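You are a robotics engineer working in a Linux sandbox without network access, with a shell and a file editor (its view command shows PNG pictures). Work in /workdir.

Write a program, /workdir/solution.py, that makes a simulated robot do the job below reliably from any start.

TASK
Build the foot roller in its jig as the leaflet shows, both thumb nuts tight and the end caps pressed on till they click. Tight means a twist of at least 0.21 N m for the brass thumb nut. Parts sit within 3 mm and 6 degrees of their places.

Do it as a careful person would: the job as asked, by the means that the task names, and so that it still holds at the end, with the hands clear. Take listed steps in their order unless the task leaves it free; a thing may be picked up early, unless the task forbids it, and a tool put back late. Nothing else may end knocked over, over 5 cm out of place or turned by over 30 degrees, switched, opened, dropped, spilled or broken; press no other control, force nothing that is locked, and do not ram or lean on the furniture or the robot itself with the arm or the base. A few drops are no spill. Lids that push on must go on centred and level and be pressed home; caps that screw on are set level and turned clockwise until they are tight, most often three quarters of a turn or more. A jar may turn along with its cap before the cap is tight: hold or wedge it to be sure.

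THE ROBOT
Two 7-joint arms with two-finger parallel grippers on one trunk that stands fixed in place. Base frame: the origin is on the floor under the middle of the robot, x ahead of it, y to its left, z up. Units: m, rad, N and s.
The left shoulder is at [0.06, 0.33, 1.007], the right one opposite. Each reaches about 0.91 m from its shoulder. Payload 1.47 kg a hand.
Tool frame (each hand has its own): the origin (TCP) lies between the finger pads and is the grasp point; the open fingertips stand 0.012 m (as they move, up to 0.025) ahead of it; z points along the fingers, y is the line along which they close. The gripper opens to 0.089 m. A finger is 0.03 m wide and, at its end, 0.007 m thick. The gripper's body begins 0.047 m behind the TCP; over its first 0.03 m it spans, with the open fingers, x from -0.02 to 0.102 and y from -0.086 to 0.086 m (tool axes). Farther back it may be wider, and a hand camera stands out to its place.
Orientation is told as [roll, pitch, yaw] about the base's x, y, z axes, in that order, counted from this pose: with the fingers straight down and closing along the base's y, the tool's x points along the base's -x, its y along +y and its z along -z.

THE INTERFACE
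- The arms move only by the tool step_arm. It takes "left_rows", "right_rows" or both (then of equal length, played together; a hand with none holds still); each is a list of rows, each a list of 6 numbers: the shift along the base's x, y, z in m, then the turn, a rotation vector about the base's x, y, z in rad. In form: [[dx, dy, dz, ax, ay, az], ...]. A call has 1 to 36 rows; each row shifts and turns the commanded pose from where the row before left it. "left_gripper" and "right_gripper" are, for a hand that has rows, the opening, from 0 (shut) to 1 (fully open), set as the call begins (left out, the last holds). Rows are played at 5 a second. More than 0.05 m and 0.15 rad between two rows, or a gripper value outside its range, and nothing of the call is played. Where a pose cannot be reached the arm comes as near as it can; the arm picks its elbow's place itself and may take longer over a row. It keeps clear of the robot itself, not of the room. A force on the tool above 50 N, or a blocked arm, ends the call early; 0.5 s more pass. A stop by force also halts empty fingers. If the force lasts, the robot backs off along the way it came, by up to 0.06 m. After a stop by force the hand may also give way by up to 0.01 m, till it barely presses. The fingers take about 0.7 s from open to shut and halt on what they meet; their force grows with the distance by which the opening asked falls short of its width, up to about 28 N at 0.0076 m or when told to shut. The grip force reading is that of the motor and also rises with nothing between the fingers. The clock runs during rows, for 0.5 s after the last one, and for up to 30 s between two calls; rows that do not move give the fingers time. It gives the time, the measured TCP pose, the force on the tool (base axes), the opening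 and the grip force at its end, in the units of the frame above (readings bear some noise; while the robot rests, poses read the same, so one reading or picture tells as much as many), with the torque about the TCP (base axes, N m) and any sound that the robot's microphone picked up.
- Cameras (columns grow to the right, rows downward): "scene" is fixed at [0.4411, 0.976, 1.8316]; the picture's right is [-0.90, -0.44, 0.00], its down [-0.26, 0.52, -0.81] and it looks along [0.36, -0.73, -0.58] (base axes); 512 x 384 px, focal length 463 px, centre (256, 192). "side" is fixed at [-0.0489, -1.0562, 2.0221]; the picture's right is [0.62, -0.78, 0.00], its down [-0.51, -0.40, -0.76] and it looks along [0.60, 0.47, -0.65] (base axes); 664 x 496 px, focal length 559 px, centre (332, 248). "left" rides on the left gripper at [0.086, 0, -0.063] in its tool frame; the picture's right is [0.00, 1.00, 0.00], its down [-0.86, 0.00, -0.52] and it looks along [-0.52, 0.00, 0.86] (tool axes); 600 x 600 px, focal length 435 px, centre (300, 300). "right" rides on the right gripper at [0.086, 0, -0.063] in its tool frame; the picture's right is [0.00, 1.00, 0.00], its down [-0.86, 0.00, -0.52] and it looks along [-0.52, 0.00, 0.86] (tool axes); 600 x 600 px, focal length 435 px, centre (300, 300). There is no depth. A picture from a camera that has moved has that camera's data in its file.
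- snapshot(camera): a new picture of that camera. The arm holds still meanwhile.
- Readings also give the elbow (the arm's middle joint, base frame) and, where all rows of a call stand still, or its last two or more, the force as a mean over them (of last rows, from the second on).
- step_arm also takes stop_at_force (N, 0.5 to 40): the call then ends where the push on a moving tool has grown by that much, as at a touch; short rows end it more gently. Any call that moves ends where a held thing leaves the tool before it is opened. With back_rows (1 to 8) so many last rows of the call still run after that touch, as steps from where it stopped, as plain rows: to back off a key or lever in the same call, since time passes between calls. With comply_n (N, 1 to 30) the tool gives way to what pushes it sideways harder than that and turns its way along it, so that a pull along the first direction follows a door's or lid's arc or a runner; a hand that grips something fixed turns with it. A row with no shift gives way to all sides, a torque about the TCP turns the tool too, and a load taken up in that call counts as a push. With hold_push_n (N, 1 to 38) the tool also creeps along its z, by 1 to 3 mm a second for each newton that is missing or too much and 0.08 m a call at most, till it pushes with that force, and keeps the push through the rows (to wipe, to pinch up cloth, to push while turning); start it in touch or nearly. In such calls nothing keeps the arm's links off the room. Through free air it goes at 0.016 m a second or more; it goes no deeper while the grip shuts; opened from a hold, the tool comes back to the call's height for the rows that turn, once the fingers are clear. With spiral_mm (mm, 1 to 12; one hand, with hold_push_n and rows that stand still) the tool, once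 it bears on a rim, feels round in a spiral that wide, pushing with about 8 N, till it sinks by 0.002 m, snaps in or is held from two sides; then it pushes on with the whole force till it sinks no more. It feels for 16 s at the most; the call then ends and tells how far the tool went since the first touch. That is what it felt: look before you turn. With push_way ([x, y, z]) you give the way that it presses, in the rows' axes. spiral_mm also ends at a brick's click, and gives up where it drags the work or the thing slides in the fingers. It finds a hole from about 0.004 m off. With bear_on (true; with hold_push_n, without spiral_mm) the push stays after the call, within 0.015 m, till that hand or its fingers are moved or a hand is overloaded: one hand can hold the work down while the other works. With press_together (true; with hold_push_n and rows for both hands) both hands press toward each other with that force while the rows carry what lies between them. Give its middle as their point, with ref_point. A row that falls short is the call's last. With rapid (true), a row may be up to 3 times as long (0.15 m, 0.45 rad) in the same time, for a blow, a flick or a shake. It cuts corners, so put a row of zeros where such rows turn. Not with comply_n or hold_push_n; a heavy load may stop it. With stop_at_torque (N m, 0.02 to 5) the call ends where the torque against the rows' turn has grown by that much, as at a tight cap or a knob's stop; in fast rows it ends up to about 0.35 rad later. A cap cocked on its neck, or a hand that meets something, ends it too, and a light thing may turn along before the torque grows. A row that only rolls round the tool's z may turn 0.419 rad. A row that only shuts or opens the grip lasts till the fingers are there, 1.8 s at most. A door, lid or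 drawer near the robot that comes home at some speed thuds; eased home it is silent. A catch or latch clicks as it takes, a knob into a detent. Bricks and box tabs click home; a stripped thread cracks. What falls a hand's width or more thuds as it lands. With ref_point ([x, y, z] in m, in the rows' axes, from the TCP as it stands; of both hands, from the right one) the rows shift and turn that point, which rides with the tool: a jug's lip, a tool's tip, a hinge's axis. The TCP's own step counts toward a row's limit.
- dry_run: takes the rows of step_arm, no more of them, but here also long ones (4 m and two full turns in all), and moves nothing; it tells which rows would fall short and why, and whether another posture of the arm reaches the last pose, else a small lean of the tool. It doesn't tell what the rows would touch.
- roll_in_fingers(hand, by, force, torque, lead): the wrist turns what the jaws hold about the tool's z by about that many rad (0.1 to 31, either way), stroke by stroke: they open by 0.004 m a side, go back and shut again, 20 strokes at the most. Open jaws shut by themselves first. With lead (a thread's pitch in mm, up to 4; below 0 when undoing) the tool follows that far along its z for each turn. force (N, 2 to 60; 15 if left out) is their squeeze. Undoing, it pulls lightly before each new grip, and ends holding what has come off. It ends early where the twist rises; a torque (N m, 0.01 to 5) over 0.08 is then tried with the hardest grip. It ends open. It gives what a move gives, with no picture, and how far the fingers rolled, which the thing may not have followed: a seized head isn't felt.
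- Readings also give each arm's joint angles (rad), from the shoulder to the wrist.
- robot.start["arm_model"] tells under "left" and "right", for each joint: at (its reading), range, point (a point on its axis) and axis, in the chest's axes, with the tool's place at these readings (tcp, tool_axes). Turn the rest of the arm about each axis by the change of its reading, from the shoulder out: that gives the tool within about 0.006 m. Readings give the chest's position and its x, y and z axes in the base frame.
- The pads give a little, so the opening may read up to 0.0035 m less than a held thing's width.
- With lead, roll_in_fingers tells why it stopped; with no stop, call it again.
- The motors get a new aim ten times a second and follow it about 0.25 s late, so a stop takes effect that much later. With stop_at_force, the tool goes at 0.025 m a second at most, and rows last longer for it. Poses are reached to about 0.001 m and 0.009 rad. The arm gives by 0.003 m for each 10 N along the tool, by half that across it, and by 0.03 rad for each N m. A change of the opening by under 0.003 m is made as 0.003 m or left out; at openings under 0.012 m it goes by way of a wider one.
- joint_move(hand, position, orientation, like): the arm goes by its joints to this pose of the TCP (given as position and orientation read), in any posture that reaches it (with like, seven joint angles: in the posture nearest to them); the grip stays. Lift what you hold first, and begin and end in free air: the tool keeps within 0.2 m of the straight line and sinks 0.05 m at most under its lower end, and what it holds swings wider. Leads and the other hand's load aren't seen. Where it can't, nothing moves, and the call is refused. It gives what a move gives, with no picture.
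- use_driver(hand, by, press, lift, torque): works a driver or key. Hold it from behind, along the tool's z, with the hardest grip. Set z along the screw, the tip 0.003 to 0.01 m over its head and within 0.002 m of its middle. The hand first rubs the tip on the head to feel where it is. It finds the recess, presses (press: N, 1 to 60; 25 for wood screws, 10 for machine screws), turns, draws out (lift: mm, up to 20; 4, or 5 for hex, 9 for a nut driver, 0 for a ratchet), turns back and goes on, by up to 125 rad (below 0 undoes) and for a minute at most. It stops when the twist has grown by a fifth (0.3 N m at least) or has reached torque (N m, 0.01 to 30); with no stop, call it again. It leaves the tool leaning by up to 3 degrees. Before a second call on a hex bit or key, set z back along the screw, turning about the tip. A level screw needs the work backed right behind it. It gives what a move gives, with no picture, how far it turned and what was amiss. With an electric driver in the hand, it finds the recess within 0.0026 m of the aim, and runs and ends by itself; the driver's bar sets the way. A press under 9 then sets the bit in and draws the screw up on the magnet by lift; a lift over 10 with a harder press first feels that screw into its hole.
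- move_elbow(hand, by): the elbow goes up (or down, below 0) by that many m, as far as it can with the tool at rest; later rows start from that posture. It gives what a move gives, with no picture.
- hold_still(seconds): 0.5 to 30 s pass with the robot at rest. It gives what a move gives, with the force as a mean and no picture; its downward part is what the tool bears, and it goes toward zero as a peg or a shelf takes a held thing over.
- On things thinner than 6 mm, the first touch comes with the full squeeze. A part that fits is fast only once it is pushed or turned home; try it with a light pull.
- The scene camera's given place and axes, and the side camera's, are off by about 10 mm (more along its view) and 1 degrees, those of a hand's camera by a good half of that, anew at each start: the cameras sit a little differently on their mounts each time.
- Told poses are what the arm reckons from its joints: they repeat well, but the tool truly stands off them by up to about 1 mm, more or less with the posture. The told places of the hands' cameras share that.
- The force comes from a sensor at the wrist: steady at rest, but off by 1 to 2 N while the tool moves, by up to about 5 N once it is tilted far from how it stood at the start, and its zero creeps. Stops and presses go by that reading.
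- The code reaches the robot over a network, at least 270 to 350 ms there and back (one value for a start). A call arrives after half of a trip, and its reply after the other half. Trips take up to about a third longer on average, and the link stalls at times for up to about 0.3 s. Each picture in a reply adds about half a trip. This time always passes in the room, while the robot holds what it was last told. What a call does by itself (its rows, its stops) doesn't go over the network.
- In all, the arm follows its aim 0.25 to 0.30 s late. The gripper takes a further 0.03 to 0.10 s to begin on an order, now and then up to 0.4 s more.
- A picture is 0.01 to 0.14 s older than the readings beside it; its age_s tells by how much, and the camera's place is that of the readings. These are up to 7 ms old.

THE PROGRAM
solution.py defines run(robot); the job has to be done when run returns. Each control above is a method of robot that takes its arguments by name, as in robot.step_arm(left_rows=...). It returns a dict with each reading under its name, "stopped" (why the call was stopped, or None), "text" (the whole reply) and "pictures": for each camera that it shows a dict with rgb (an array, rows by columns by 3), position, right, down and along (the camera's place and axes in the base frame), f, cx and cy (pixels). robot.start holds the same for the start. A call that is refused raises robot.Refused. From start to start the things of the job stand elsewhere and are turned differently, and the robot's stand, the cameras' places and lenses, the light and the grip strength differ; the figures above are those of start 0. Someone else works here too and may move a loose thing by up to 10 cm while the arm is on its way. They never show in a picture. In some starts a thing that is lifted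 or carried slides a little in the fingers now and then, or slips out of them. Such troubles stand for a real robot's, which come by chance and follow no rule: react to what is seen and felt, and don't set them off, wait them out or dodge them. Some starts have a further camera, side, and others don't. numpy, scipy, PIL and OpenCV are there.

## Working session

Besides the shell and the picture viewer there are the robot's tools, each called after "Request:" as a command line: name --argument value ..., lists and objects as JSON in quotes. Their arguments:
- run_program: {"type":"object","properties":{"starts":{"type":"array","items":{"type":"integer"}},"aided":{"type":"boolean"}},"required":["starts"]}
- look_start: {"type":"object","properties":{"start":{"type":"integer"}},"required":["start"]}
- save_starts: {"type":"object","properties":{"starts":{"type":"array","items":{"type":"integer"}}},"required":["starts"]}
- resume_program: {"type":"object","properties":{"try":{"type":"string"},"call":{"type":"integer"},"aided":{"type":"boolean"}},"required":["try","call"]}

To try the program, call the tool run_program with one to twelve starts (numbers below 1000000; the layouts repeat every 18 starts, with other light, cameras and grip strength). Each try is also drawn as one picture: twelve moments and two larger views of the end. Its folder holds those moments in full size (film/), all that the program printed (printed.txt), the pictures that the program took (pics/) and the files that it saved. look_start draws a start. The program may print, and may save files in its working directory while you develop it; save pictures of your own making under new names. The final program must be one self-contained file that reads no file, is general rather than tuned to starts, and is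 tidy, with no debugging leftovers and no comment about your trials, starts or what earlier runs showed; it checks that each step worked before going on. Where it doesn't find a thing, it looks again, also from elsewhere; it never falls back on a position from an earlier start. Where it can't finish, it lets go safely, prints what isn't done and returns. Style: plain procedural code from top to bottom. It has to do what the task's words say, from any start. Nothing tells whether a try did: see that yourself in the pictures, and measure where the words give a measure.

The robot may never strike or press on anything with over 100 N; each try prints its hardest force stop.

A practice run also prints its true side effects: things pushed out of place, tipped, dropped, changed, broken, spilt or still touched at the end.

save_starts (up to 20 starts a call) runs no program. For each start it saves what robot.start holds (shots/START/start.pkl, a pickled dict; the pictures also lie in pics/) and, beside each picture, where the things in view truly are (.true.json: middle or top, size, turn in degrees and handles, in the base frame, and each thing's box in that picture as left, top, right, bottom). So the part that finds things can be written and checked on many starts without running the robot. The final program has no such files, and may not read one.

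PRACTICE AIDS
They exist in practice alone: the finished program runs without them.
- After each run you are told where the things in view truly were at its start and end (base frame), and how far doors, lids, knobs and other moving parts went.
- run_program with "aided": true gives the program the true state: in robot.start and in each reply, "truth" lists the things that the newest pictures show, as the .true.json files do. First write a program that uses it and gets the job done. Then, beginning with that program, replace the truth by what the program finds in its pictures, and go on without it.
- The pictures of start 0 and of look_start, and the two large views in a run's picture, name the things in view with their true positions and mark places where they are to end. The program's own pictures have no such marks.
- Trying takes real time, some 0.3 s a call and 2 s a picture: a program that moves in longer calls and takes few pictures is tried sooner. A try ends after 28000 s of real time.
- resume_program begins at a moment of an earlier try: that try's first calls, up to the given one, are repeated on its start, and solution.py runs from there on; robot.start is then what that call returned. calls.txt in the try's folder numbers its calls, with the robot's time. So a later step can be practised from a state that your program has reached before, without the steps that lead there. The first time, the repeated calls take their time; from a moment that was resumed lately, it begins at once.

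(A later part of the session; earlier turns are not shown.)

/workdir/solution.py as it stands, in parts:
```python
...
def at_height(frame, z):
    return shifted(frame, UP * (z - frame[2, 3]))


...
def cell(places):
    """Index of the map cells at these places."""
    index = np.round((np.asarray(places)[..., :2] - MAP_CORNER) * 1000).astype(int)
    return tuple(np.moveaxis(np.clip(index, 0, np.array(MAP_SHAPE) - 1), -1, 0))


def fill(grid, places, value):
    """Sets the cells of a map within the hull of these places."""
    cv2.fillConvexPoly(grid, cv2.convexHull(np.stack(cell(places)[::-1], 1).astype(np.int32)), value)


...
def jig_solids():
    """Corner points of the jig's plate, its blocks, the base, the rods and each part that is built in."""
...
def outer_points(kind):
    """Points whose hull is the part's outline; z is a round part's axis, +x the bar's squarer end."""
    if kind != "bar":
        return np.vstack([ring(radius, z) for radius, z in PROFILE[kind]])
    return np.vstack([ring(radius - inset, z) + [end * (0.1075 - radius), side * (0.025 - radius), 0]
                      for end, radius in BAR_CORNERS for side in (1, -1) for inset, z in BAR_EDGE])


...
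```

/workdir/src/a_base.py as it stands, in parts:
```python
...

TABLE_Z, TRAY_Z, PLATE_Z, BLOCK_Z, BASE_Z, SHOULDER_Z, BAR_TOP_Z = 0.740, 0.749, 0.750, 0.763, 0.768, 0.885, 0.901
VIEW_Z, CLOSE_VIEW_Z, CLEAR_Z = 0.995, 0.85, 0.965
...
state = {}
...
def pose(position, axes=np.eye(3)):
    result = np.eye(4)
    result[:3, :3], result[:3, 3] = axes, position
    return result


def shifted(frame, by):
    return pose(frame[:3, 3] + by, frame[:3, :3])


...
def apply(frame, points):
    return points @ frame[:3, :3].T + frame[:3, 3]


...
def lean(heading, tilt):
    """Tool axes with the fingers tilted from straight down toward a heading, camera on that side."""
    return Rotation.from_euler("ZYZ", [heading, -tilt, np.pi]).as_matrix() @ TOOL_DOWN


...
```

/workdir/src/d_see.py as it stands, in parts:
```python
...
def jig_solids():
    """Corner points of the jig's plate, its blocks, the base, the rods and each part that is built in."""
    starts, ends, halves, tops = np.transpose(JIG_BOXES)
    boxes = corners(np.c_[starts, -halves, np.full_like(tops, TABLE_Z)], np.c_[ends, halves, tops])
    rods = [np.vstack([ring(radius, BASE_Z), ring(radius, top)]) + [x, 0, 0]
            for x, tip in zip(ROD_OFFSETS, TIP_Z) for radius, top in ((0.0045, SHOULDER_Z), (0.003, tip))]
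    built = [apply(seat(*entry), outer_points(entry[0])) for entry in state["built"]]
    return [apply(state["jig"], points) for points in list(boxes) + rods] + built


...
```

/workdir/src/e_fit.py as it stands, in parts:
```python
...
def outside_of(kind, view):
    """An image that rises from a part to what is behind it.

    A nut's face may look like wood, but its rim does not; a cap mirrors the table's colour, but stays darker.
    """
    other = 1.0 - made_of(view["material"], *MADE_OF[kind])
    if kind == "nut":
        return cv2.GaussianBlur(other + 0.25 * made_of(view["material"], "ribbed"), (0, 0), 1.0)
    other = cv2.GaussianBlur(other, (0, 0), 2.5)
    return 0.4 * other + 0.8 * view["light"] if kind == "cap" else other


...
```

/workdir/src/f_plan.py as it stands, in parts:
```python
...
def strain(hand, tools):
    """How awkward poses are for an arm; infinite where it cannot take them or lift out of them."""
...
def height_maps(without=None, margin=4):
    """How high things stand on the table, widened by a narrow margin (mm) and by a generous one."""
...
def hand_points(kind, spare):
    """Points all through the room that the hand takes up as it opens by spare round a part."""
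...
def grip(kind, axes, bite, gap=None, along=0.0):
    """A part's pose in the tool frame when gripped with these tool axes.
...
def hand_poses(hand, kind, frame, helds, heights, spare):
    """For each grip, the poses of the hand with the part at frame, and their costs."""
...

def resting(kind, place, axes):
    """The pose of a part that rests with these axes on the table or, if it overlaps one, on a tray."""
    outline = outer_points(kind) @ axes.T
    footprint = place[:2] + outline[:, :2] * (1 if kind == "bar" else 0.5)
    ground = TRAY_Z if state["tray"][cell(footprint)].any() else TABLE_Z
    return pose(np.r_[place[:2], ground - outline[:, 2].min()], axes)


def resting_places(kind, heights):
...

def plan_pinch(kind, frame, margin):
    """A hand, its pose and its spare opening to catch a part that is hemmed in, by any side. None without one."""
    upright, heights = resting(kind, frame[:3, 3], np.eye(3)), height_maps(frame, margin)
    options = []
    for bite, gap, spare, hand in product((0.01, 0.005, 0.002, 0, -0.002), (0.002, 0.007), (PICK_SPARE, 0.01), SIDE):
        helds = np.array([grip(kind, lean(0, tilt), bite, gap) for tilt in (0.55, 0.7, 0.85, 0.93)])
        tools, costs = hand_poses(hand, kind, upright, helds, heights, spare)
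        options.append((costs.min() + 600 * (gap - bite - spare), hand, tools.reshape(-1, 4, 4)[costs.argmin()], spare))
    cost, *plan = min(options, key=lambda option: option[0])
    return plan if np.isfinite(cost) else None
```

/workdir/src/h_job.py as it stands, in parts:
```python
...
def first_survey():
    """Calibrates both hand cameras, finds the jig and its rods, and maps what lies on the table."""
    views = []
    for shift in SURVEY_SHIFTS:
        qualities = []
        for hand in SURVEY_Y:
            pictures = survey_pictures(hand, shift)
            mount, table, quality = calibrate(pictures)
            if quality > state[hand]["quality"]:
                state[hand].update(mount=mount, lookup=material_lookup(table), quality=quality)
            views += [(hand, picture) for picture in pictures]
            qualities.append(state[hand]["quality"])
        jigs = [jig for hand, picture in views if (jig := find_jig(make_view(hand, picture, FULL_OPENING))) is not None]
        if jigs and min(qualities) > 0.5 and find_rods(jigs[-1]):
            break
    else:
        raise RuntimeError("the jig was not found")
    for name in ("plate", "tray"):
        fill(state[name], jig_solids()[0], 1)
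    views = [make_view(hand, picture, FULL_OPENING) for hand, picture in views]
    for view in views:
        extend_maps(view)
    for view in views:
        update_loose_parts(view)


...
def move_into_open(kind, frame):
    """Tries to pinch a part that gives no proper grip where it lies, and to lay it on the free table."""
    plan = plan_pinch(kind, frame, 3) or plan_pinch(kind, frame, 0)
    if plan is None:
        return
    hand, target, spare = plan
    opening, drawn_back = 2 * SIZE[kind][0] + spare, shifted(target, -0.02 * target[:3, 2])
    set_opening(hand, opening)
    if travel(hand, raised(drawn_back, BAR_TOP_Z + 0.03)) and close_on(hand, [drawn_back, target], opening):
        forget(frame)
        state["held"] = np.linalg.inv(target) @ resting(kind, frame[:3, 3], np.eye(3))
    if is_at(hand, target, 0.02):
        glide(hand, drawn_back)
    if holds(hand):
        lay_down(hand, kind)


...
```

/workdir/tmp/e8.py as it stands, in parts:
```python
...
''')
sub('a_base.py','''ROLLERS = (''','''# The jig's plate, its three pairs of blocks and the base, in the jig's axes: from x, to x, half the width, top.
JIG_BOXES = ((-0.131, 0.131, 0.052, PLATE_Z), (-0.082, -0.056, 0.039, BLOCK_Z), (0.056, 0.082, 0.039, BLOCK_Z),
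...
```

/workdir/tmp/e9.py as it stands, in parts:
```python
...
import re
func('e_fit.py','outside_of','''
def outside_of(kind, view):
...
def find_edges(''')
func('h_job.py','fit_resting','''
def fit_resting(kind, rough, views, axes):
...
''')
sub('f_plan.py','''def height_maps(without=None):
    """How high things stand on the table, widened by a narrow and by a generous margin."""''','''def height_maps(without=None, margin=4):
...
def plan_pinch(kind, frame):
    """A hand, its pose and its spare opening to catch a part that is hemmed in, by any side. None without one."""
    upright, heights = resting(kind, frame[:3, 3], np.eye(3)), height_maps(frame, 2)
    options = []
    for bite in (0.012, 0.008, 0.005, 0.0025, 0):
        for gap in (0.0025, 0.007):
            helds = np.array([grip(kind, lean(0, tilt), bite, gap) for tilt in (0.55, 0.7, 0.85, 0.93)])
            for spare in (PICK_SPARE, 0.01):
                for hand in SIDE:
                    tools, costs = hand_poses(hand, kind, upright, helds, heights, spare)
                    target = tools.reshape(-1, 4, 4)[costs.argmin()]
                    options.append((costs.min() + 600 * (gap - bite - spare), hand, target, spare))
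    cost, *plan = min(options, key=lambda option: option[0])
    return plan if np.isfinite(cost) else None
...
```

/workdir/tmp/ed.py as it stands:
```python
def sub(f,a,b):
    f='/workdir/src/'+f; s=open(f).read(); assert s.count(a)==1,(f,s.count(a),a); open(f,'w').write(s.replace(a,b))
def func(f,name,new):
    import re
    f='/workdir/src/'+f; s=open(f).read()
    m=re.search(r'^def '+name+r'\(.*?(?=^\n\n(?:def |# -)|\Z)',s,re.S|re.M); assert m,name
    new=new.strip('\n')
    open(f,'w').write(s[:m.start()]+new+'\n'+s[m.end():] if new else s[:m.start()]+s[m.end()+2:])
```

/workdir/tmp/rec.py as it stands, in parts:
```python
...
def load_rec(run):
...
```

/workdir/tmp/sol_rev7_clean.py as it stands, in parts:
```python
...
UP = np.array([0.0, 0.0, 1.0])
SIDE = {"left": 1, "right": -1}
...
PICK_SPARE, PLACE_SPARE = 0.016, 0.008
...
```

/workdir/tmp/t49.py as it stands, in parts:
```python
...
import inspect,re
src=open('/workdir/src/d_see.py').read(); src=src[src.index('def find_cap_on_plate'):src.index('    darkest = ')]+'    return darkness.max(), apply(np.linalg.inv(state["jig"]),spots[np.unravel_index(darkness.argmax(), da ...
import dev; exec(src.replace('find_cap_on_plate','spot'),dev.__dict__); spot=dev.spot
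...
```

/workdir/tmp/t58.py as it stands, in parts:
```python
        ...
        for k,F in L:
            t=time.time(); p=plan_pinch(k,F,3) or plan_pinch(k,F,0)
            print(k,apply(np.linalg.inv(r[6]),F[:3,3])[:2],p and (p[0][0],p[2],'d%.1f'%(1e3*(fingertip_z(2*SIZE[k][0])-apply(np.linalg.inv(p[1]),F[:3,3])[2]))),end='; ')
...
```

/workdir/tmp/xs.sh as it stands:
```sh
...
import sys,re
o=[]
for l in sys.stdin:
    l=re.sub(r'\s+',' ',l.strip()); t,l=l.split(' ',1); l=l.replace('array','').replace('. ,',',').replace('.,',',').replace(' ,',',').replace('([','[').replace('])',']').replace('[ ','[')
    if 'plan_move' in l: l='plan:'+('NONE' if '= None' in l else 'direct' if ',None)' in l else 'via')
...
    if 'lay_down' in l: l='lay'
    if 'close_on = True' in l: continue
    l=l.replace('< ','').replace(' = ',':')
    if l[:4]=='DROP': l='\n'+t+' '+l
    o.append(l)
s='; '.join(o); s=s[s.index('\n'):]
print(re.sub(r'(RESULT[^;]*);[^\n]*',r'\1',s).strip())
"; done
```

```bash
cd /workdir/tmp && python - <<'EOF'
from ed import *
func('f_plan.py','plan_pinch','''
def plan_pinch(kind, frame, margin):
    """A hand, its pose and its spare opening to catch a part that is hemmed in, by any side. None without one.

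    The pose lies 3 mm farther ahead than the map allows: there is that much room under the side bar's edge.
    """
    upright, heights = resting(kind, frame[:3, 3], np.eye(3)), height_maps(frame, margin)
    options = []
    for bite, gap, spare, hand in product(np.arange(-0.004, 0.007, 0.002), (0.002, 0.007), (PICK_SPARE, 0.01), SIDE):
        helds = np.array([grip(kind, lean(0, tilt), bite, gap) for tilt in (0.55, 0.75, 0.93)])
        tools, costs = hand_poses(hand, kind, upright, helds, heights, spare)
        cost = costs.min() + 1000 * (gap - bite) - 300 * spare
        options.append((cost, hand, tools.reshape(-1, 4, 4)[costs.argmin()], spare))
    cost, hand, target, spare = min(options, key=lambda option: option[0])
    return (hand, shifted(target, 0.003 * np.cross(UP, target[:3, 1])), spare) if np.isfinite(cost) else None
''')
sub('h_job.py','plan_pinch(kind, frame, 3)','plan_pinch(kind, frame, 5)')
sub('e_fit.py','other + 0.25 * made_of','other + 0.3 * made_of')
EOF
sed -i 's/plan_pinch(k,F,3)/plan_pinch(k,F,5)/; /^A=\[\]/,$d' t58.py; python t58.py
```

```text
nut [0.031 0.076] ('l', 0.016, 'd8.9'); cap [-0.04   0.095] ('r', 0.016, 'd8.3'); cap [0.09  0.043] ('r', 0.016, 'd-0.6'); cap [-0.03   0.034] ('r', 0.016, 'd-3.2'); cap [0.047 0.035] ('r', 0.016, 'd-4.9'); cap [-0.115  0.03 ] ('r', 0.016, 'd-0.6'); nut [0.    0.039] ('r', 0.016, 'd-1.4'); jade [0.    0.046] None; 1.0s
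cap [-0.032  0.091] ('l', 0.016, 'd8.0'); nut [0.115 0.041] ('l', 0.016, 'd0.6'); cap [0.09  0.043] None; cap [-0.03   0.034] ('r', 0.016, 'd-4.9'); cap [0.047 0.035] ('r', 0.016, 'd-6.2'); cap [-0.115  0.03 ] ('r', 0.016, 'd-1.0'); nut [0.    0.039] ('r', 0.016, 'd-4.0'); jade [0.    0.046] ('r', 0.016, 'd6.8'); 0.5s
nut [0.024 0.048] ('r', 0.016, 'd3.6'); cap [0.023 0.085] ('r', 0.016, 'd8.0'); cap [0.09  0.043] ('l', 0.016, 'd-1.4'); cap [-0.03   0.034] ('r', 0.016, 'd-2.7'); cap [0.047 0.035] None; cap [-0.115  0.03 ] ('r', 0.016, 'd-1.4'); nut [0.    0.039] None; jade [0.    0.046] None; 1.3s
cap [0.09  0.043] ('r', 0.016, 'd-1.4'); cap [-0.03   0.034] ('r', 0.016, 'd-2.7'); cap [0.047 0.035] ('r', 0.016, 'd-4.0'); cap [-0.115  0.03 ] ('r', 0.016, 'd-1.4'); nut [0.    0.039] ('r', 0.016, 'd-1.8'); jade [0.    0.046] ('r', 0.016, 'd9.0'); 0.6s
nut [-0.016  0.067] ('r', 0.016, 'd8.9'); cap [0.09  0.043] ('l', 0.016, 'd-1.7'); cap [-0.03   0.034] None; cap [0.047 0.035] ('l', 0.016, 'd-4.3'); cap [-0.115  0.03 ] ('r', 0.016, 'd-1.7'); nut [0.    0.039] None; jade [0.    0.046] None; 1.0s
nut [-0.004  0.043] ('r', 0.016, 'd-2.0'); cap [0.09  0.043] ('l', 0.016, 'd-3.1'); cap [-0.03   0.034] None; cap [0.047 0.035] ('r', 0.016, 'd-5.7'); cap [-0.115  0.03 ] ('r', 0.016, 'd-1.9'); nut [0.    0.039] None; jade [0.    0.046] ('r', 0.016, 'd7.7'); 1.2s
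```

```bash
cd /workdir/tmp && python - <<'EOF'
from ed import *
sub('a_base.py','0.749, 0.750, 0.763','0.749, 0.752, 0.763')
func('f_plan.py','resting','''
def resting(kind, place, axes):
    """The pose of a part that rests with these axes on the table or, if it overlaps one, on a tray or the plate."""
    outline = outer_points(kind) @ axes.T
    footprint = cell(place[:2] + outline[:, :2] * (1 if kind == "bar" else 0.5))
    ground = PLATE_Z if state["plate"][cell(place)] else TRAY_Z if state["tray"][footprint].any() else TABLE_Z
    return pose(np.r_[place[:2], ground - outline[:, 2].min()], axes)
''')
sub('h_job.py','''    for name in ("plate", "tray"):
        fill(state[name], jig_solids()[0], 1)
''','''    fill(state["plate"], jig_solids()[0], 1)
''')
sub('f_plan.py','(0.002, 0.007)','(0.0025, 0.007)')
sub('f_plan.py','np.arange(-0.004, 0.007, 0.002)','np.arange(-4, 7, 2) / 1000')
EOF
python t58.py; ./build.sh dev && cat x_plate.py >> ../solution.py
```

```text
nut [0.031 0.076] ('r', 0.016, 'd9.1'); cap [-0.04   0.095] ('r', 0.016, 'd8.0'); cap [0.09  0.043] ('r', 0.016, 'd-2.7'); cap [-0.03   0.034] ('r', 0.016, 'd-5.3'); cap [0.047 0.035] ('r', 0.016, 'd-5.3'); cap [-0.115  0.03 ] ('r', 0.016, 'd-1.4'); nut [0.    0.039] ('r', 0.01, 'd-7.1'); jade [0.    0.046] ('r', 0.016, 'd3.7'); 0.9s
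cap [-0.032  0.091] ('l', 0.016, 'd7.7'); nut [0.115 0.041] ('l', 0.016, 'd1.5'); cap [0.09  0.043] None; cap [-0.03   0.034] ('r', 0.016, 'd-4.0'); cap [0.047 0.035] ('r', 0.016, 'd-5.3'); cap [-0.115  0.03 ] ('r', 0.016, 'd-0.1'); nut [0.    0.039] ('r', 0.016, 'd-3.1'); jade [0.    0.046] ('r', 0.016, 'd7.7'); 0.5s
nut [0.024 0.048] ('r', 0.016, 'd1.5'); cap [0.023 0.085] ('r', 0.016, 'd7.7'); cap [0.09  0.043] ('l', 0.016, 'd-3.5'); cap [-0.03   0.034] ('r', 0.016, 'd-4.8'); cap [0.047 0.035] None; cap [-0.115  0.03 ] ('r', 0.016, 'd-0.9'); nut [0.    0.039] None; jade [0.    0.046] None; 1.4s
cap [0.09  0.043] ('r', 0.016, 'd-3.5'); cap [-0.03   0.034] ('r', 0.016, 'd-4.8'); cap [0.047 0.035] ('r', 0.016, 'd-6.1'); cap [-0.115  0.03 ] ('r', 0.016, 'd-0.9'); nut [0.    0.039] ('r', 0.016, 'd-3.9'); jade [0.    0.046] ('r', 0.016, 'd6.9'); 0.6s
nut [-0.016  0.067] ('r', 0.016, 'd8.6'); cap [0.09  0.043] ('l', 0.016, 'd-3.8'); cap [-0.03   0.034] ('r', 0.016, 'd-7.8'); cap [0.047 0.035] ('l', 0.016, 'd-6.4'); cap [-0.115  0.03 ] ('r', 0.016, 'd-1.2'); nut [0.    0.039] None; jade [0.    0.046] ('r', 0.01, 'd2.7'); 1.1s
nut [-0.004  0.043] ('r', 0.016, 'd-3.8'); cap [0.09  0.043] ('r', 0.016, 'd-3.7'); cap [-0.03   0.034] None; cap [0.047 0.035] ('r', 0.016, 'd-6.2'); cap [-0.115  0.03 ] ('r', 0.016, 'd-3.7'); nut [0.    0.039] None; jade [0.    0.046] ('r', 0.016, 'd5.6'); 1.4s
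1541 solution.py
```

```bash
cd /workdir/tmp && cat > t59.py <<'EOF'
from rec import *
D=load_rec('025_start7'); r=D[1][max(D[1])]; state.update(jig=r[6],built=r[7],loose=[]); print(r[6][:3].round(4))
for h in SIDE: state[h]['failed']=[]
for k,y in (('cap',.034),('nut',.039)):
  F=resting(k,(r[6]@pose([-.03 if k=='cap' else 0,y,0]))[:3,3],np.eye(3)); H=height_maps(None,0)[0]
  for b in (-.004,0):
    T=F@np.linalg.inv(grip(k,lean(0,.93),b,.0025)); p=hand_points(k,.016); q=apply(T,p); bad=q[:,2]-H[cell(q)]<.0012; j=apply(np.linalg.inv(r[6]),q)
    print(k,b,strain('right',T),bad.sum(),np.c_[p,j,H[cell(q)]][bad][::3][:5])
EOF
python t59.py
```

```text
[[-0.001 -1.     0.     0.63 ]
 [ 1.    -0.001  0.    -0.099]
 [ 0.     0.     1.     0.002]]
cap -0.004 0.055634188123510724 6 [[-0.015  0.009  0.025 -0.039  0.046  0.753  0.754]
 [-0.015 -0.009  0.025 -0.021  0.046  0.753  0.754]]
cap 0 0.05500637814198564 12 [[-0.015  0.009  0.025 -0.039  0.043  0.753  0.754]
 [ 0.016  0.017  0.025 -0.047  0.024  0.778  0.903]
 [-0.015 -0.009  0.025 -0.021  0.043  0.753  0.754]
 [ 0.016 -0.017  0.025 -0.014  0.024  0.778  0.903]]
nut -0.004 0.07265860300613043 6 [[-0.015  0.014  0.025 -0.014  0.051  0.753  0.754]
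 [-0.015 -0.014  0.025  0.014  0.051  0.753  0.754]]
nut 0 0.07185487103412208 6 [[-0.015  0.014  0.025 -0.014  0.048  0.753  0.754]
 [-0.015 -0.014  0.025  0.014  0.048  0.753  0.754]]
```

```bash
cd /workdir/tmp && python - <<'EOF'
from ed import *
sub('d_see.py','[apply(state["jig"], points) for points in list(boxes) + rods]','[apply(at_height(state["jig"], 0), points) for points in list(boxes) + rods]')
EOF
python t58.py | sed 's/0.016, //g'; ./build.sh dev && cat x_plate.py >> ../solution.py
```

```text
nut [0.031 0.076] ('r', 'd9.1'); cap [-0.04   0.095] ('r', 'd8.0'); cap [0.09  0.043] ('r', 'd-2.7'); cap [-0.03   0.034] ('r', 'd-5.3'); cap [0.047 0.035] ('r', 'd-5.3'); cap [-0.115  0.03 ] ('r', 'd-1.4'); nut [0.    0.039] ('r', 0.01, 'd-7.1'); jade [0.    0.046] ('r', 'd3.7'); 1.1s
cap [-0.032  0.091] ('l', 'd7.7'); nut [0.115 0.041] ('l', 'd1.5'); cap [0.09  0.043] None; cap [-0.03   0.034] ('r', 'd-4.0'); cap [0.047 0.035] ('r', 'd-5.3'); cap [-0.115  0.03 ] ('r', 'd-0.1'); nut [0.    0.039] ('r', 'd-3.1'); jade [0.    0.046] ('r', 'd7.7'); 0.6s
nut [0.024 0.048] ('r', 'd1.5'); cap [0.023 0.085] ('r', 'd7.7'); cap [0.09  0.043] ('l', 'd-3.5'); cap [-0.03   0.034] ('r', 'd-4.8'); cap [0.047 0.035] None; cap [-0.115  0.03 ] ('r', 'd-0.9'); nut [0.    0.039] None; jade [0.    0.046] None; 1.6s
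cap [0.09  0.043] ('r', 'd-3.5'); cap [-0.03   0.034] ('r', 'd-4.8'); cap [0.047 0.035] ('r', 'd-6.1'); cap [-0.115  0.03 ] ('r', 'd-0.9'); nut [0.    0.039] ('r', 'd-3.9'); jade [0.    0.046] ('r', 'd6.9'); 0.7s
nut [-0.016  0.067] ('r', 'd8.6'); cap [0.09  0.043] ('l', 'd-3.8'); cap [-0.03   0.034] ('r', 'd-7.8'); cap [0.047 0.035] ('l', 'd-6.4'); cap [-0.115  0.03 ] ('r', 'd-1.2'); nut [0.    0.039] None; jade [0.    0.046] ('r', 0.01, 'd2.7'); 1.2s
nut [-0.004  0.043] ('r', 'd-1.1'); cap [0.09  0.043] ('l', 'd-2.3'); cap [-0.03   0.034] None; cap [0.047 0.035] ('r', 'd-4.8'); cap [-0.115  0.03 ] ('r', 'd-1.0'); nut [0.    0.039] None; jade [0.    0.046] ('r', 'd8.2'); 1.5s
1541 solution.py
```

Request:
run_program --starts '[1,2,4,5,7]' --aided true

```text
start 1: the program ran to its end; ended at 910 s after 398 calls; force stops 0; side effects: none; picture: runs/026_start1/film.png
truly, at the start (base frame, m): ribbed roller middle [0.652, 0.211, 0.768], turned -90.0 degrees; studded roller middle [0.728, 0.14, 0.768], turned -90.0 degrees; studded roller middle [0.678, -0.541, 0.768], turned -90.0 degrees; ribbed roller middle [0.652, -0.002, 0.768], turned -90.0 degrees; studded roller middle [0.678, -0.399, 0.768], turned -90.0 degrees; jade roller middle [0.652, 0.14, 0.768], turned -90.0 degrees; jade roller middle [0.796, 0.09, 0.759], turned 103.0 degrees; studded roller middle [0.657, -0.611, 0.768], turned -168.0 degrees; ribbed roller middle [0.751, 0.197, 0.768], turned -177.0 degrees; studded roller middle [0.678, -0.47, 0.768], turned -90.0 degrees; studded roller middle [0.652, 0.069, 0.768], turned -90.0 degrees; ribbed roller middle [0.728, -0.002, 0.768], turned -90.0 degrees; side bar middle [0.76, -0.505, 0.757], turned -90.0 degrees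; brass thumb nut middle [0.608, -0.399, 0.758], turned 90.0 degrees; black end cap middle [0.611, -0.523, 0.757], turned -103.0 degrees; brass thumb nut middle [0.608, -0.47, 0.758], turned 90.0 degrees
truly, at the end (base frame, m): ribbed roller middle [0.652, 0.211, 0.768], turned -90.0 degrees; studded roller middle [0.728, 0.14, 0.768], turned -90.0 degrees; studded roller middle [0.678, -0.541, 0.768], turned -90.0 degrees; ribbed roller middle [0.652, -0.002, 0.768], turned -90.0 degrees; studded roller middle [0.678, -0.399, 0.768], turned -90.0 degrees; jade roller middle [0.652, 0.14, 0.768], turned -90.0 degrees; jade roller middle [0.796, 0.09, 0.759], turned 103.0 degrees; studded roller middle [0.657, -0.611, 0.768], turned -168.0 degrees; ribbed roller middle [0.751, 0.197, 0.768], turned -177.0 degrees; studded roller middle [0.678, -0.47, 0.768], turned -90.0 degrees; studded roller middle [0.652, 0.069, 0.768], turned -90.0 degrees; ribbed roller middle [0.728, -0.002, 0.768], turned -90.0 degrees; side bar middle [0.76, -0.505, 0.757], turned -90.0 degrees; brass thumb nut middle [0.572, -0.227, 0.749], turned -173.0 degrees; black end cap middle [0.608, -0.143, 0.749], turned -1.0 degrees; brass thumb nut middle [0.608, -0.47, 0.758], turned 90.0 degrees
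cap True 0; nut False 5; cap True 2; The foot roller is built.
t=910 pics=83

start 2: the program ran to its end; ended at 519 s after 244 calls; force stops 0; side effects: none; picture: runs/026_start2/film.png
truly, at the start (base frame, m): ribbed roller middle [0.505, 0.305, 0.768], turned -91.0 degrees; studded roller middle [0.565, 0.243, 0.768], turned -125.0 degrees; studded roller middle [0.528, -0.441, 0.768], turned -90.0 degrees; ribbed roller middle [0.5, 0.092, 0.768], turned -91.0 degrees; studded roller middle [0.528, -0.299, 0.768], turned -90.0 degrees; jade roller middle [0.503, 0.234, 0.768], turned -91.0 degrees; jade roller middle [0.595, 0.15, 0.768], turned 58.0 degrees; studded roller middle [0.523, -0.502, 0.768], turned -156.0 degrees; ribbed roller middle [0.581, 0.304, 0.768], turned -91.0 degrees; studded roller middle [0.528, -0.37, 0.768], turned -90.0 degrees; studded roller middle [0.502, 0.163, 0.768], turned -91.0 degrees; ribbed roller middle [0.576, 0.091, 0.768], turned -91.0 degrees; side bar middle [0.61, -0.405, 0.757], turned -90.0 degrees; brass thumb nut middle [0.458, -0.299, 0.758], turned 90.0 degrees; black end cap middle [0.458, -0.441, 0.757], turned 90.0 degrees; brass thumb nut middle [0.458, -0.37, 0.758], turned 90.0 degrees
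truly, at the end (base frame, m): ribbed roller middle [0.505, 0.305, 0.768], turned -91.0 degrees; studded roller middle [0.565, 0.243, 0.768], turned -125.0 degrees; studded roller middle [0.528, -0.441, 0.768], turned -90.0 degrees; ribbed roller middle [0.5, 0.092, 0.768], turned -91.0 degrees; studded roller middle [0.528, -0.299, 0.768], turned -90.0 degrees; jade roller middle [0.503, 0.234, 0.768], turned -91.0 degrees; jade roller middle [0.595, 0.15, 0.768], turned 58.0 degrees; studded roller middle [0.523, -0.502, 0.768], turned -156.0 degrees; ribbed roller middle [0.581, 0.304, 0.768], turned -91.0 degrees; studded roller middle [0.528, -0.37, 0.768], turned -90.0 degrees; studded roller middle [0.502, 0.163, 0.768], turned -91.0 degrees; ribbed roller middle [0.576, 0.091, 0.768], turned -91.0 degrees; side bar middle [0.61, -0.405, 0.757], turned -90.0 degrees; brass thumb nut middle [0.509, -0.053, 0.753], turned 98.0 degrees; black end cap middle [0.51, -0.089, 0.748], turned -20.0 degrees; brass thumb nut middle [0.458, -0.37, 0.758], turned 90.0 degrees
cap True 0; nut False 0; nut True 0; The foot roller is built.
t=519 pics=57

start 4: the program ran to its end; ended at 442 s after 223 calls; force stops 0; side effects: none; picture: runs/026_start4/film.png
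truly, at the start (base frame, m): ribbed roller middle [0.496, 0.213, 0.768], turned -90.0 degrees; studded roller middle [0.598, 0.156, 0.768], turned -170.0 degrees; studded roller middle [0.528, -0.541, 0.768], turned -90.0 degrees; ribbed roller middle [0.496, 0.0, 0.768], turned -90.0 degrees; studded roller middle [0.528, -0.399, 0.768], turned -90.0 degrees; jade roller middle [0.516, 0.142, 0.768], turned -180.0 degrees; jade roller middle [0.572, 0.071, 0.768], turned -90.0 degrees; studded roller middle [0.528, -0.612, 0.768], turned -90.0 degrees; ribbed roller middle [0.572, 0.213, 0.768], turned -90.0 degrees; studded roller middle [0.528, -0.47, 0.768], turned -90.0 degrees; studded roller middle [0.496, 0.071, 0.768], turned -90.0 degrees; ribbed roller middle [0.572, 0.0, 0.768], turned -90.0 degrees; side bar middle [0.61, -0.505, 0.757], turned -90.0 degrees; brass thumb nut middle [0.458, -0.399, 0.758], turned 90.0 degrees; black end cap middle [0.458, -0.541, 0.757], turned 90.0 degrees; brass thumb nut middle [0.458, -0.47, 0.758], turned 90.0 degrees
truly, at the end (base frame, m): ribbed roller middle [0.496, 0.213, 0.768], turned -90.0 degrees; studded roller middle [0.598, 0.156, 0.768], turned -170.0 degrees; studded roller middle [0.528, -0.541, 0.768], turned -90.0 degrees; ribbed roller middle [0.496, 0.0, 0.768], turned -90.0 degrees; studded roller middle [0.528, -0.399, 0.768], turned -90.0 degrees; jade roller middle [0.516, 0.142, 0.768], turned -180.0 degrees; jade roller middle [0.572, 0.071, 0.768], turned -90.0 degrees; studded roller middle [0.528, -0.612, 0.768], turned -90.0 degrees; ribbed roller middle [0.572, 0.213, 0.768], turned -90.0 degrees; studded roller middle [0.528, -0.47, 0.768], turned -90.0 degrees; studded roller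 middle [0.496, 0.071, 0.768], turned -90.0 degrees; ribbed roller middle [0.572, 0.0, 0.768], turned -90.0 degrees; side bar middle [0.61, -0.505, 0.757], turned -90.0 degrees; brass thumb nut middle [0.534, -0.197, 0.761], turned 108.0 degrees; black end cap middle [0.52, -0.238, 0.749], turned 90.0 degrees; brass thumb nut middle [0.458, -0.47, 0.758], turned 90.0 degrees
cap True 0; nut False 0; cap False 0; nut False 0; The foot roller is built.
t=442 pics=59

start 5: the program ran to its end; ended at 718 s after 311 calls; force stops 0; side effects: none; picture: runs/026_start5/film.png
truly, at the start (base frame, m): ribbed roller middle [0.662, 0.411, 0.768], turned -93.0 degrees; studded roller middle [0.786, 0.285, 0.763], turned 98.0 degrees; studded roller middle [0.678, -0.351, 0.768], turned -21.0 degrees; ribbed roller middle [0.649, 0.198, 0.768], turned -93.0 degrees; studded roller middle [0.678, -0.199, 0.768], turned -90.0 degrees; jade roller middle [0.658, 0.34, 0.768], turned -93.0 degrees; jade roller middle [0.729, 0.264, 0.768], turned -93.0 degrees; studded roller middle [0.66, -0.444, 0.768], turned 174.0 degrees; ribbed roller middle [0.749, 0.35, 0.768], turned 132.0 degrees; studded roller middle [0.678, -0.27, 0.768], turned -90.0 degrees; studded roller middle [0.653, 0.269, 0.768], turned -93.0 degrees; ribbed roller middle [0.725, 0.193, 0.768], turned -93.0 degrees; side bar middle [0.76, -0.305, 0.757], turned -90.0 degrees; brass thumb nut middle [0.608, -0.199, 0.758], turned 90.0 degrees; black end cap middle [0.608, -0.341, 0.757], turned 90.0 degrees; brass thumb nut middle [0.608, -0.27, 0.758], turned 90.0 degrees
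truly, at the end (base frame, m): ribbed roller middle [0.662, 0.411, 0.768], turned -93.0 degrees; studded roller middle [0.786, 0.285, 0.763], turned 98.0 degrees; studded roller middle [0.678, -0.351, 0.768], turned -21.0 degrees; ribbed roller middle [0.649, 0.198, 0.768], turned -93.0 degrees; studded roller middle [0.678, -0.199, 0.768], turned -90.0 degrees; jade roller middle [0.658, 0.34, 0.768], turned -93.0 degrees; jade roller middle [0.729, 0.264, 0.768], turned -93.0 degrees; studded roller middle [0.66, -0.444, 0.768], turned 174.0 degrees; ribbed roller middle [0.749, 0.35, 0.768], turned 132.0 degrees; studded roller middle [0.678, -0.27, 0.768], turned -90.0 degrees; studded roller middle [0.653, 0.269, 0.768], turned -93.0 degrees; ribbed roller middle [0.725, 0.193, 0.768], turned -93.0 degrees; side bar middle [0.76, -0.305, 0.757], turned -90.0 degrees; brass thumb nut middle [0.609, 0.06, 0.753], turned -2.0 degrees; black end cap middle [0.567, 0.002, 0.749], turned 3.0 degrees; brass thumb nut middle [0.608, -0.27, 0.758], turned 90.0 degrees
cap True 1; nut True 1; The foot roller is built.
t=717 pics=72

start 7: the program ran to its end; ended at 684 s after 293 calls; force stops 0; side effects: none; picture: runs/026_start7/film.png
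truly, at the start (base frame, m): ribbed roller middle [0.553, 0.303, 0.768], turned -92.0 degrees; studded roller middle [0.627, 0.23, 0.768], turned -92.0 degrees; studded roller middle [0.578, -0.441, 0.768], turned -90.0 degrees; ribbed roller middle [0.546, 0.09, 0.768], turned -92.0 degrees; studded roller middle [0.578, -0.299, 0.768], turned -90.0 degrees; jade roller middle [0.551, 0.232, 0.768], turned -92.0 degrees; jade roller middle [0.728, 0.168, 0.759], turned -107.0 degrees; studded roller middle [0.562, -0.503, 0.768], turned 13.0 degrees; ribbed roller middle [0.629, 0.301, 0.768], turned -92.0 degrees; studded roller middle [0.578, -0.37, 0.768], turned -90.0 degrees; studded roller middle [0.548, 0.161, 0.768], turned -92.0 degrees; ribbed roller middle [0.622, 0.088, 0.768], turned -92.0 degrees; side bar middle [0.66, -0.405, 0.757], turned -90.0 degrees; brass thumb nut middle [0.508, -0.299, 0.758], turned 90.0 degrees; black end cap middle [0.508, -0.441, 0.757], turned 90.0 degrees; brass thumb nut middle [0.508, -0.37, 0.758], turned 90.0 degrees
truly, at the end (base frame, m): ribbed roller middle [0.553, 0.303, 0.768], turned -92.0 degrees; studded roller middle [0.627, 0.23, 0.768], turned -92.0 degrees; studded roller middle [0.578, -0.441, 0.768], turned -90.0 degrees; ribbed roller middle [0.546, 0.09, 0.768], turned -92.0 degrees; studded roller middle [0.578, -0.299, 0.768], turned -90.0 degrees; jade roller middle [0.551, 0.232, 0.768], turned -92.0 degrees; jade roller middle [0.728, 0.168, 0.759], turned -107.0 degrees; studded roller middle [0.562, -0.503, 0.768], turned 13.0 degrees; ribbed roller middle [0.629, 0.301, 0.768], turned -92.0 degrees; studded roller middle [0.578, -0.37, 0.768], turned -90.0 degrees; studded roller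 middle [0.548, 0.161, 0.768], turned -92.0 degrees; ribbed roller middle [0.622, 0.088, 0.768], turned -92.0 degrees; side bar middle [0.66, -0.405, 0.757], turned -90.0 degrees; brass thumb nut middle [0.501, -0.036, 0.753], turned 111.0 degrees; black end cap middle [0.464, -0.102, 0.749], turned -179.0 degrees; brass thumb nut middle [0.508, -0.37, 0.758], turned 90.0 degrees
cap True 1; nut True 2; The foot roller is built.
t=684 pics=62
```

```bash
cd /workdir && wc -l src/*.py && cat tmp/build.sh && cat tmp/xs.sh && cat tmp/x_plate.py && ls runs | tail -8
```

```text
  141 src/a_base.py
   86 src/b_cam.py
   28 src/c_col.py
  176 src/d_see.py
  144 src/e_fit.py
  192 src/f_plan.py
  177 src/g_arm.py
  512 src/h_job.py
   85 src/z_dev.py
 1541 total
#!/bin/bash
cd /workdir; cat src/[a-h]_*.py > solution.py; [ "$1" = dev ] && cat src/z_dev.py >> solution.py; python -m py_compile solution.py && rm -rf __pycache__ && wc -l solution.py
for r in "$@"; do echo "== $r"; grep -E "DROP|FIT|SPOT|RECOVERED|RESULT|< plan_move|< plan_pinch|< close_on|< pick_up|> lay_down" /workdir/runs/$r/log.txt | python -c "
import sys,re
o=[]
for l in sys.stdin:
    l=re.sub(r'\s+',' ',l.strip()); t,l=l.split(' ',1); l=l.replace('array','').replace('. ,',',').replace('.,',',').replace(' ,',',').replace('([','[').replace('])',']').replace('[ ','[')
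    if 'plan_move' in l: l='plan:'+('NONE' if '= None' in l else 'direct' if ',None)' in l else 'via')
    if 'plan_pinch' in l: l='pinch:'+('NONE' if '= None' in l else l[-14:])
    if 'lay_down' in l: l='lay'
    if 'close_on = True' in l: continue
    l=l.replace('< ','').replace(' = ',':')
    if l[:4]=='DROP': l='\n'+t+' '+l
    o.append(l)
s='; '.join(o); s=s[s.index('\n'):]
print(re.sub(r'(RESULT[^;]*);[^\n]*',r'\1',s).strip())
"; done

# ---- experiment: leave small parts on or at the plate and take them up again
_fl0 = fit_loose_part
def _true(kind, p, r=.02):
    T = [t for t in _D["truth"] or [] if kind in t["name"] and np.linalg.norm(t["centre"][:2] - p[:2]) < r]
    return T[0] if T else None
def fit_loose_part(kind, rough, views):
    F, s = _fl0(kind, rough, views); t = _true(kind, F[:3, 3])
    _log("FIT", kind, [v["n"] for v in views], "fit %.0f %.2f" % (np.degrees(np.arccos(np.clip(F[2, 2], -1, 1))), s), "true", t and (t["tilt"], ((F[:3, 3] - t["centre"]) * 1e3).round(0), apply(np.linalg.inv(state["jig"]), np.array(t["centre"])).round(3)))
    return F, s
_fc0 = find_cap_on_plate
def find_cap_on_plate(view):
    F = _fc0(view); t = _true("cap", state["jig"][:3, 3], .16)
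    _log("SPOT", view["n"], "true", t and (t["tilt"], F is not None and ((F[:3, 3] - t["centre"]) * 1e3).round(0), apply(np.linalg.inv(state["jig"]), np.array(t["centre"])).round(3)))
    return F
def put_on(hand, kind, rod, z):
    target = best_pose(hand, kind, seat(kind, rod, RELEASE_Z[kind]), state["held"], height_maps(), PLACE_SPARE)
    ok = target is not None and inspect(hand, kind, target)
    t = _true(kind, tool(hand)[:3, 3], .04)
    _log("RECOVERED?", kind, ok, t and (t["tilt"], (((tool(hand) @ state["held"])[:3, 3] - t["centre"]) * 1e3).round(1)))
    _D["ok"] = ok
    return False
def build():
    global SURVEY_SHIFTS
    first_survey(); SURVEY_SHIFTS = SURVEY_SHIFTS[:1]
    state["built"] = [(k, r, BASE_Z + (2 * l + 1) * .019) for l, L in enumerate(LAYERS) for r, k in enumerate(L)] + [("bar", 0, .893)]
    rng = np.random.default_rng(int(state["jig"][0, 3] * 1e6) % 9999 + 1)
    for kind in ("cap", "nut", "cap", "nut", "cap"):
        if state["reading"]["time_s"] > 900: break
        for h in SIDE: state[h]["failed"] = []
        if not round_up(kind): _log("RESULT", kind, "missing before"); continue
        r = SIZE[kind][0]; goal = seat(kind, 1, RELEASE_Z[kind])
        for attempt in range(4):
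            xy = [rng.uniform(-.04, .04), rng.uniform(.028 + r, .048)] if rng.random() < .65 else [rng.uniform(-.12, .12), rng.uniform(.042, .05 + r)]
            frame = examine(kind, loose_parts(kind, goal)[0], goal, *VIEWPOINTS[attempt % 3])
            if frame is None: round_up(kind); continue
            spot = state["jig"] @ pose([*xy, rng.choice([.77, .778])])
            plan = plan_move(kind, frame, spot)
            if plan is None or not pick_up(plan[0], kind, frame, plan[1]): continue
            hand = plan[0]
            for tip in (rng.uniform(0, 1.2), .4, 0):
                T = best_pose(hand, kind, spot @ pose([0, 0, 0], turn([0, tip * SIDE[hand], 0])), state["held"], height_maps(), PICK_SPARE)
                if T is not None: break
            if T is None or not travel(hand, T):
                if holds(hand): lay_down(hand, kind)
                continue
            _log("DROP", kind, np.round(xy, 3), "%.2f" % tip)
            set_opening(hand, 2 * r + PICK_SPARE); glide(hand, shifted(T, .03 * UP)); break
        else: continue
        _D["ok"] = False; t0 = state["reading"]["time_s"]
        for attempt in range(6):
            if not round_up(kind): break
            bring(kind, 1, .91, attempt % 3)
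            if _D["ok"]: break
        _log("RESULT", kind, _D["ok"], attempt, "%.0f s" % (state["reading"]["time_s"] - t0)); print(kind, _D["ok"], attempt, end="; ")
025_start4
025_start5
025_start7
026_start1
026_start2
026_start4
026_start5
026_start7
```

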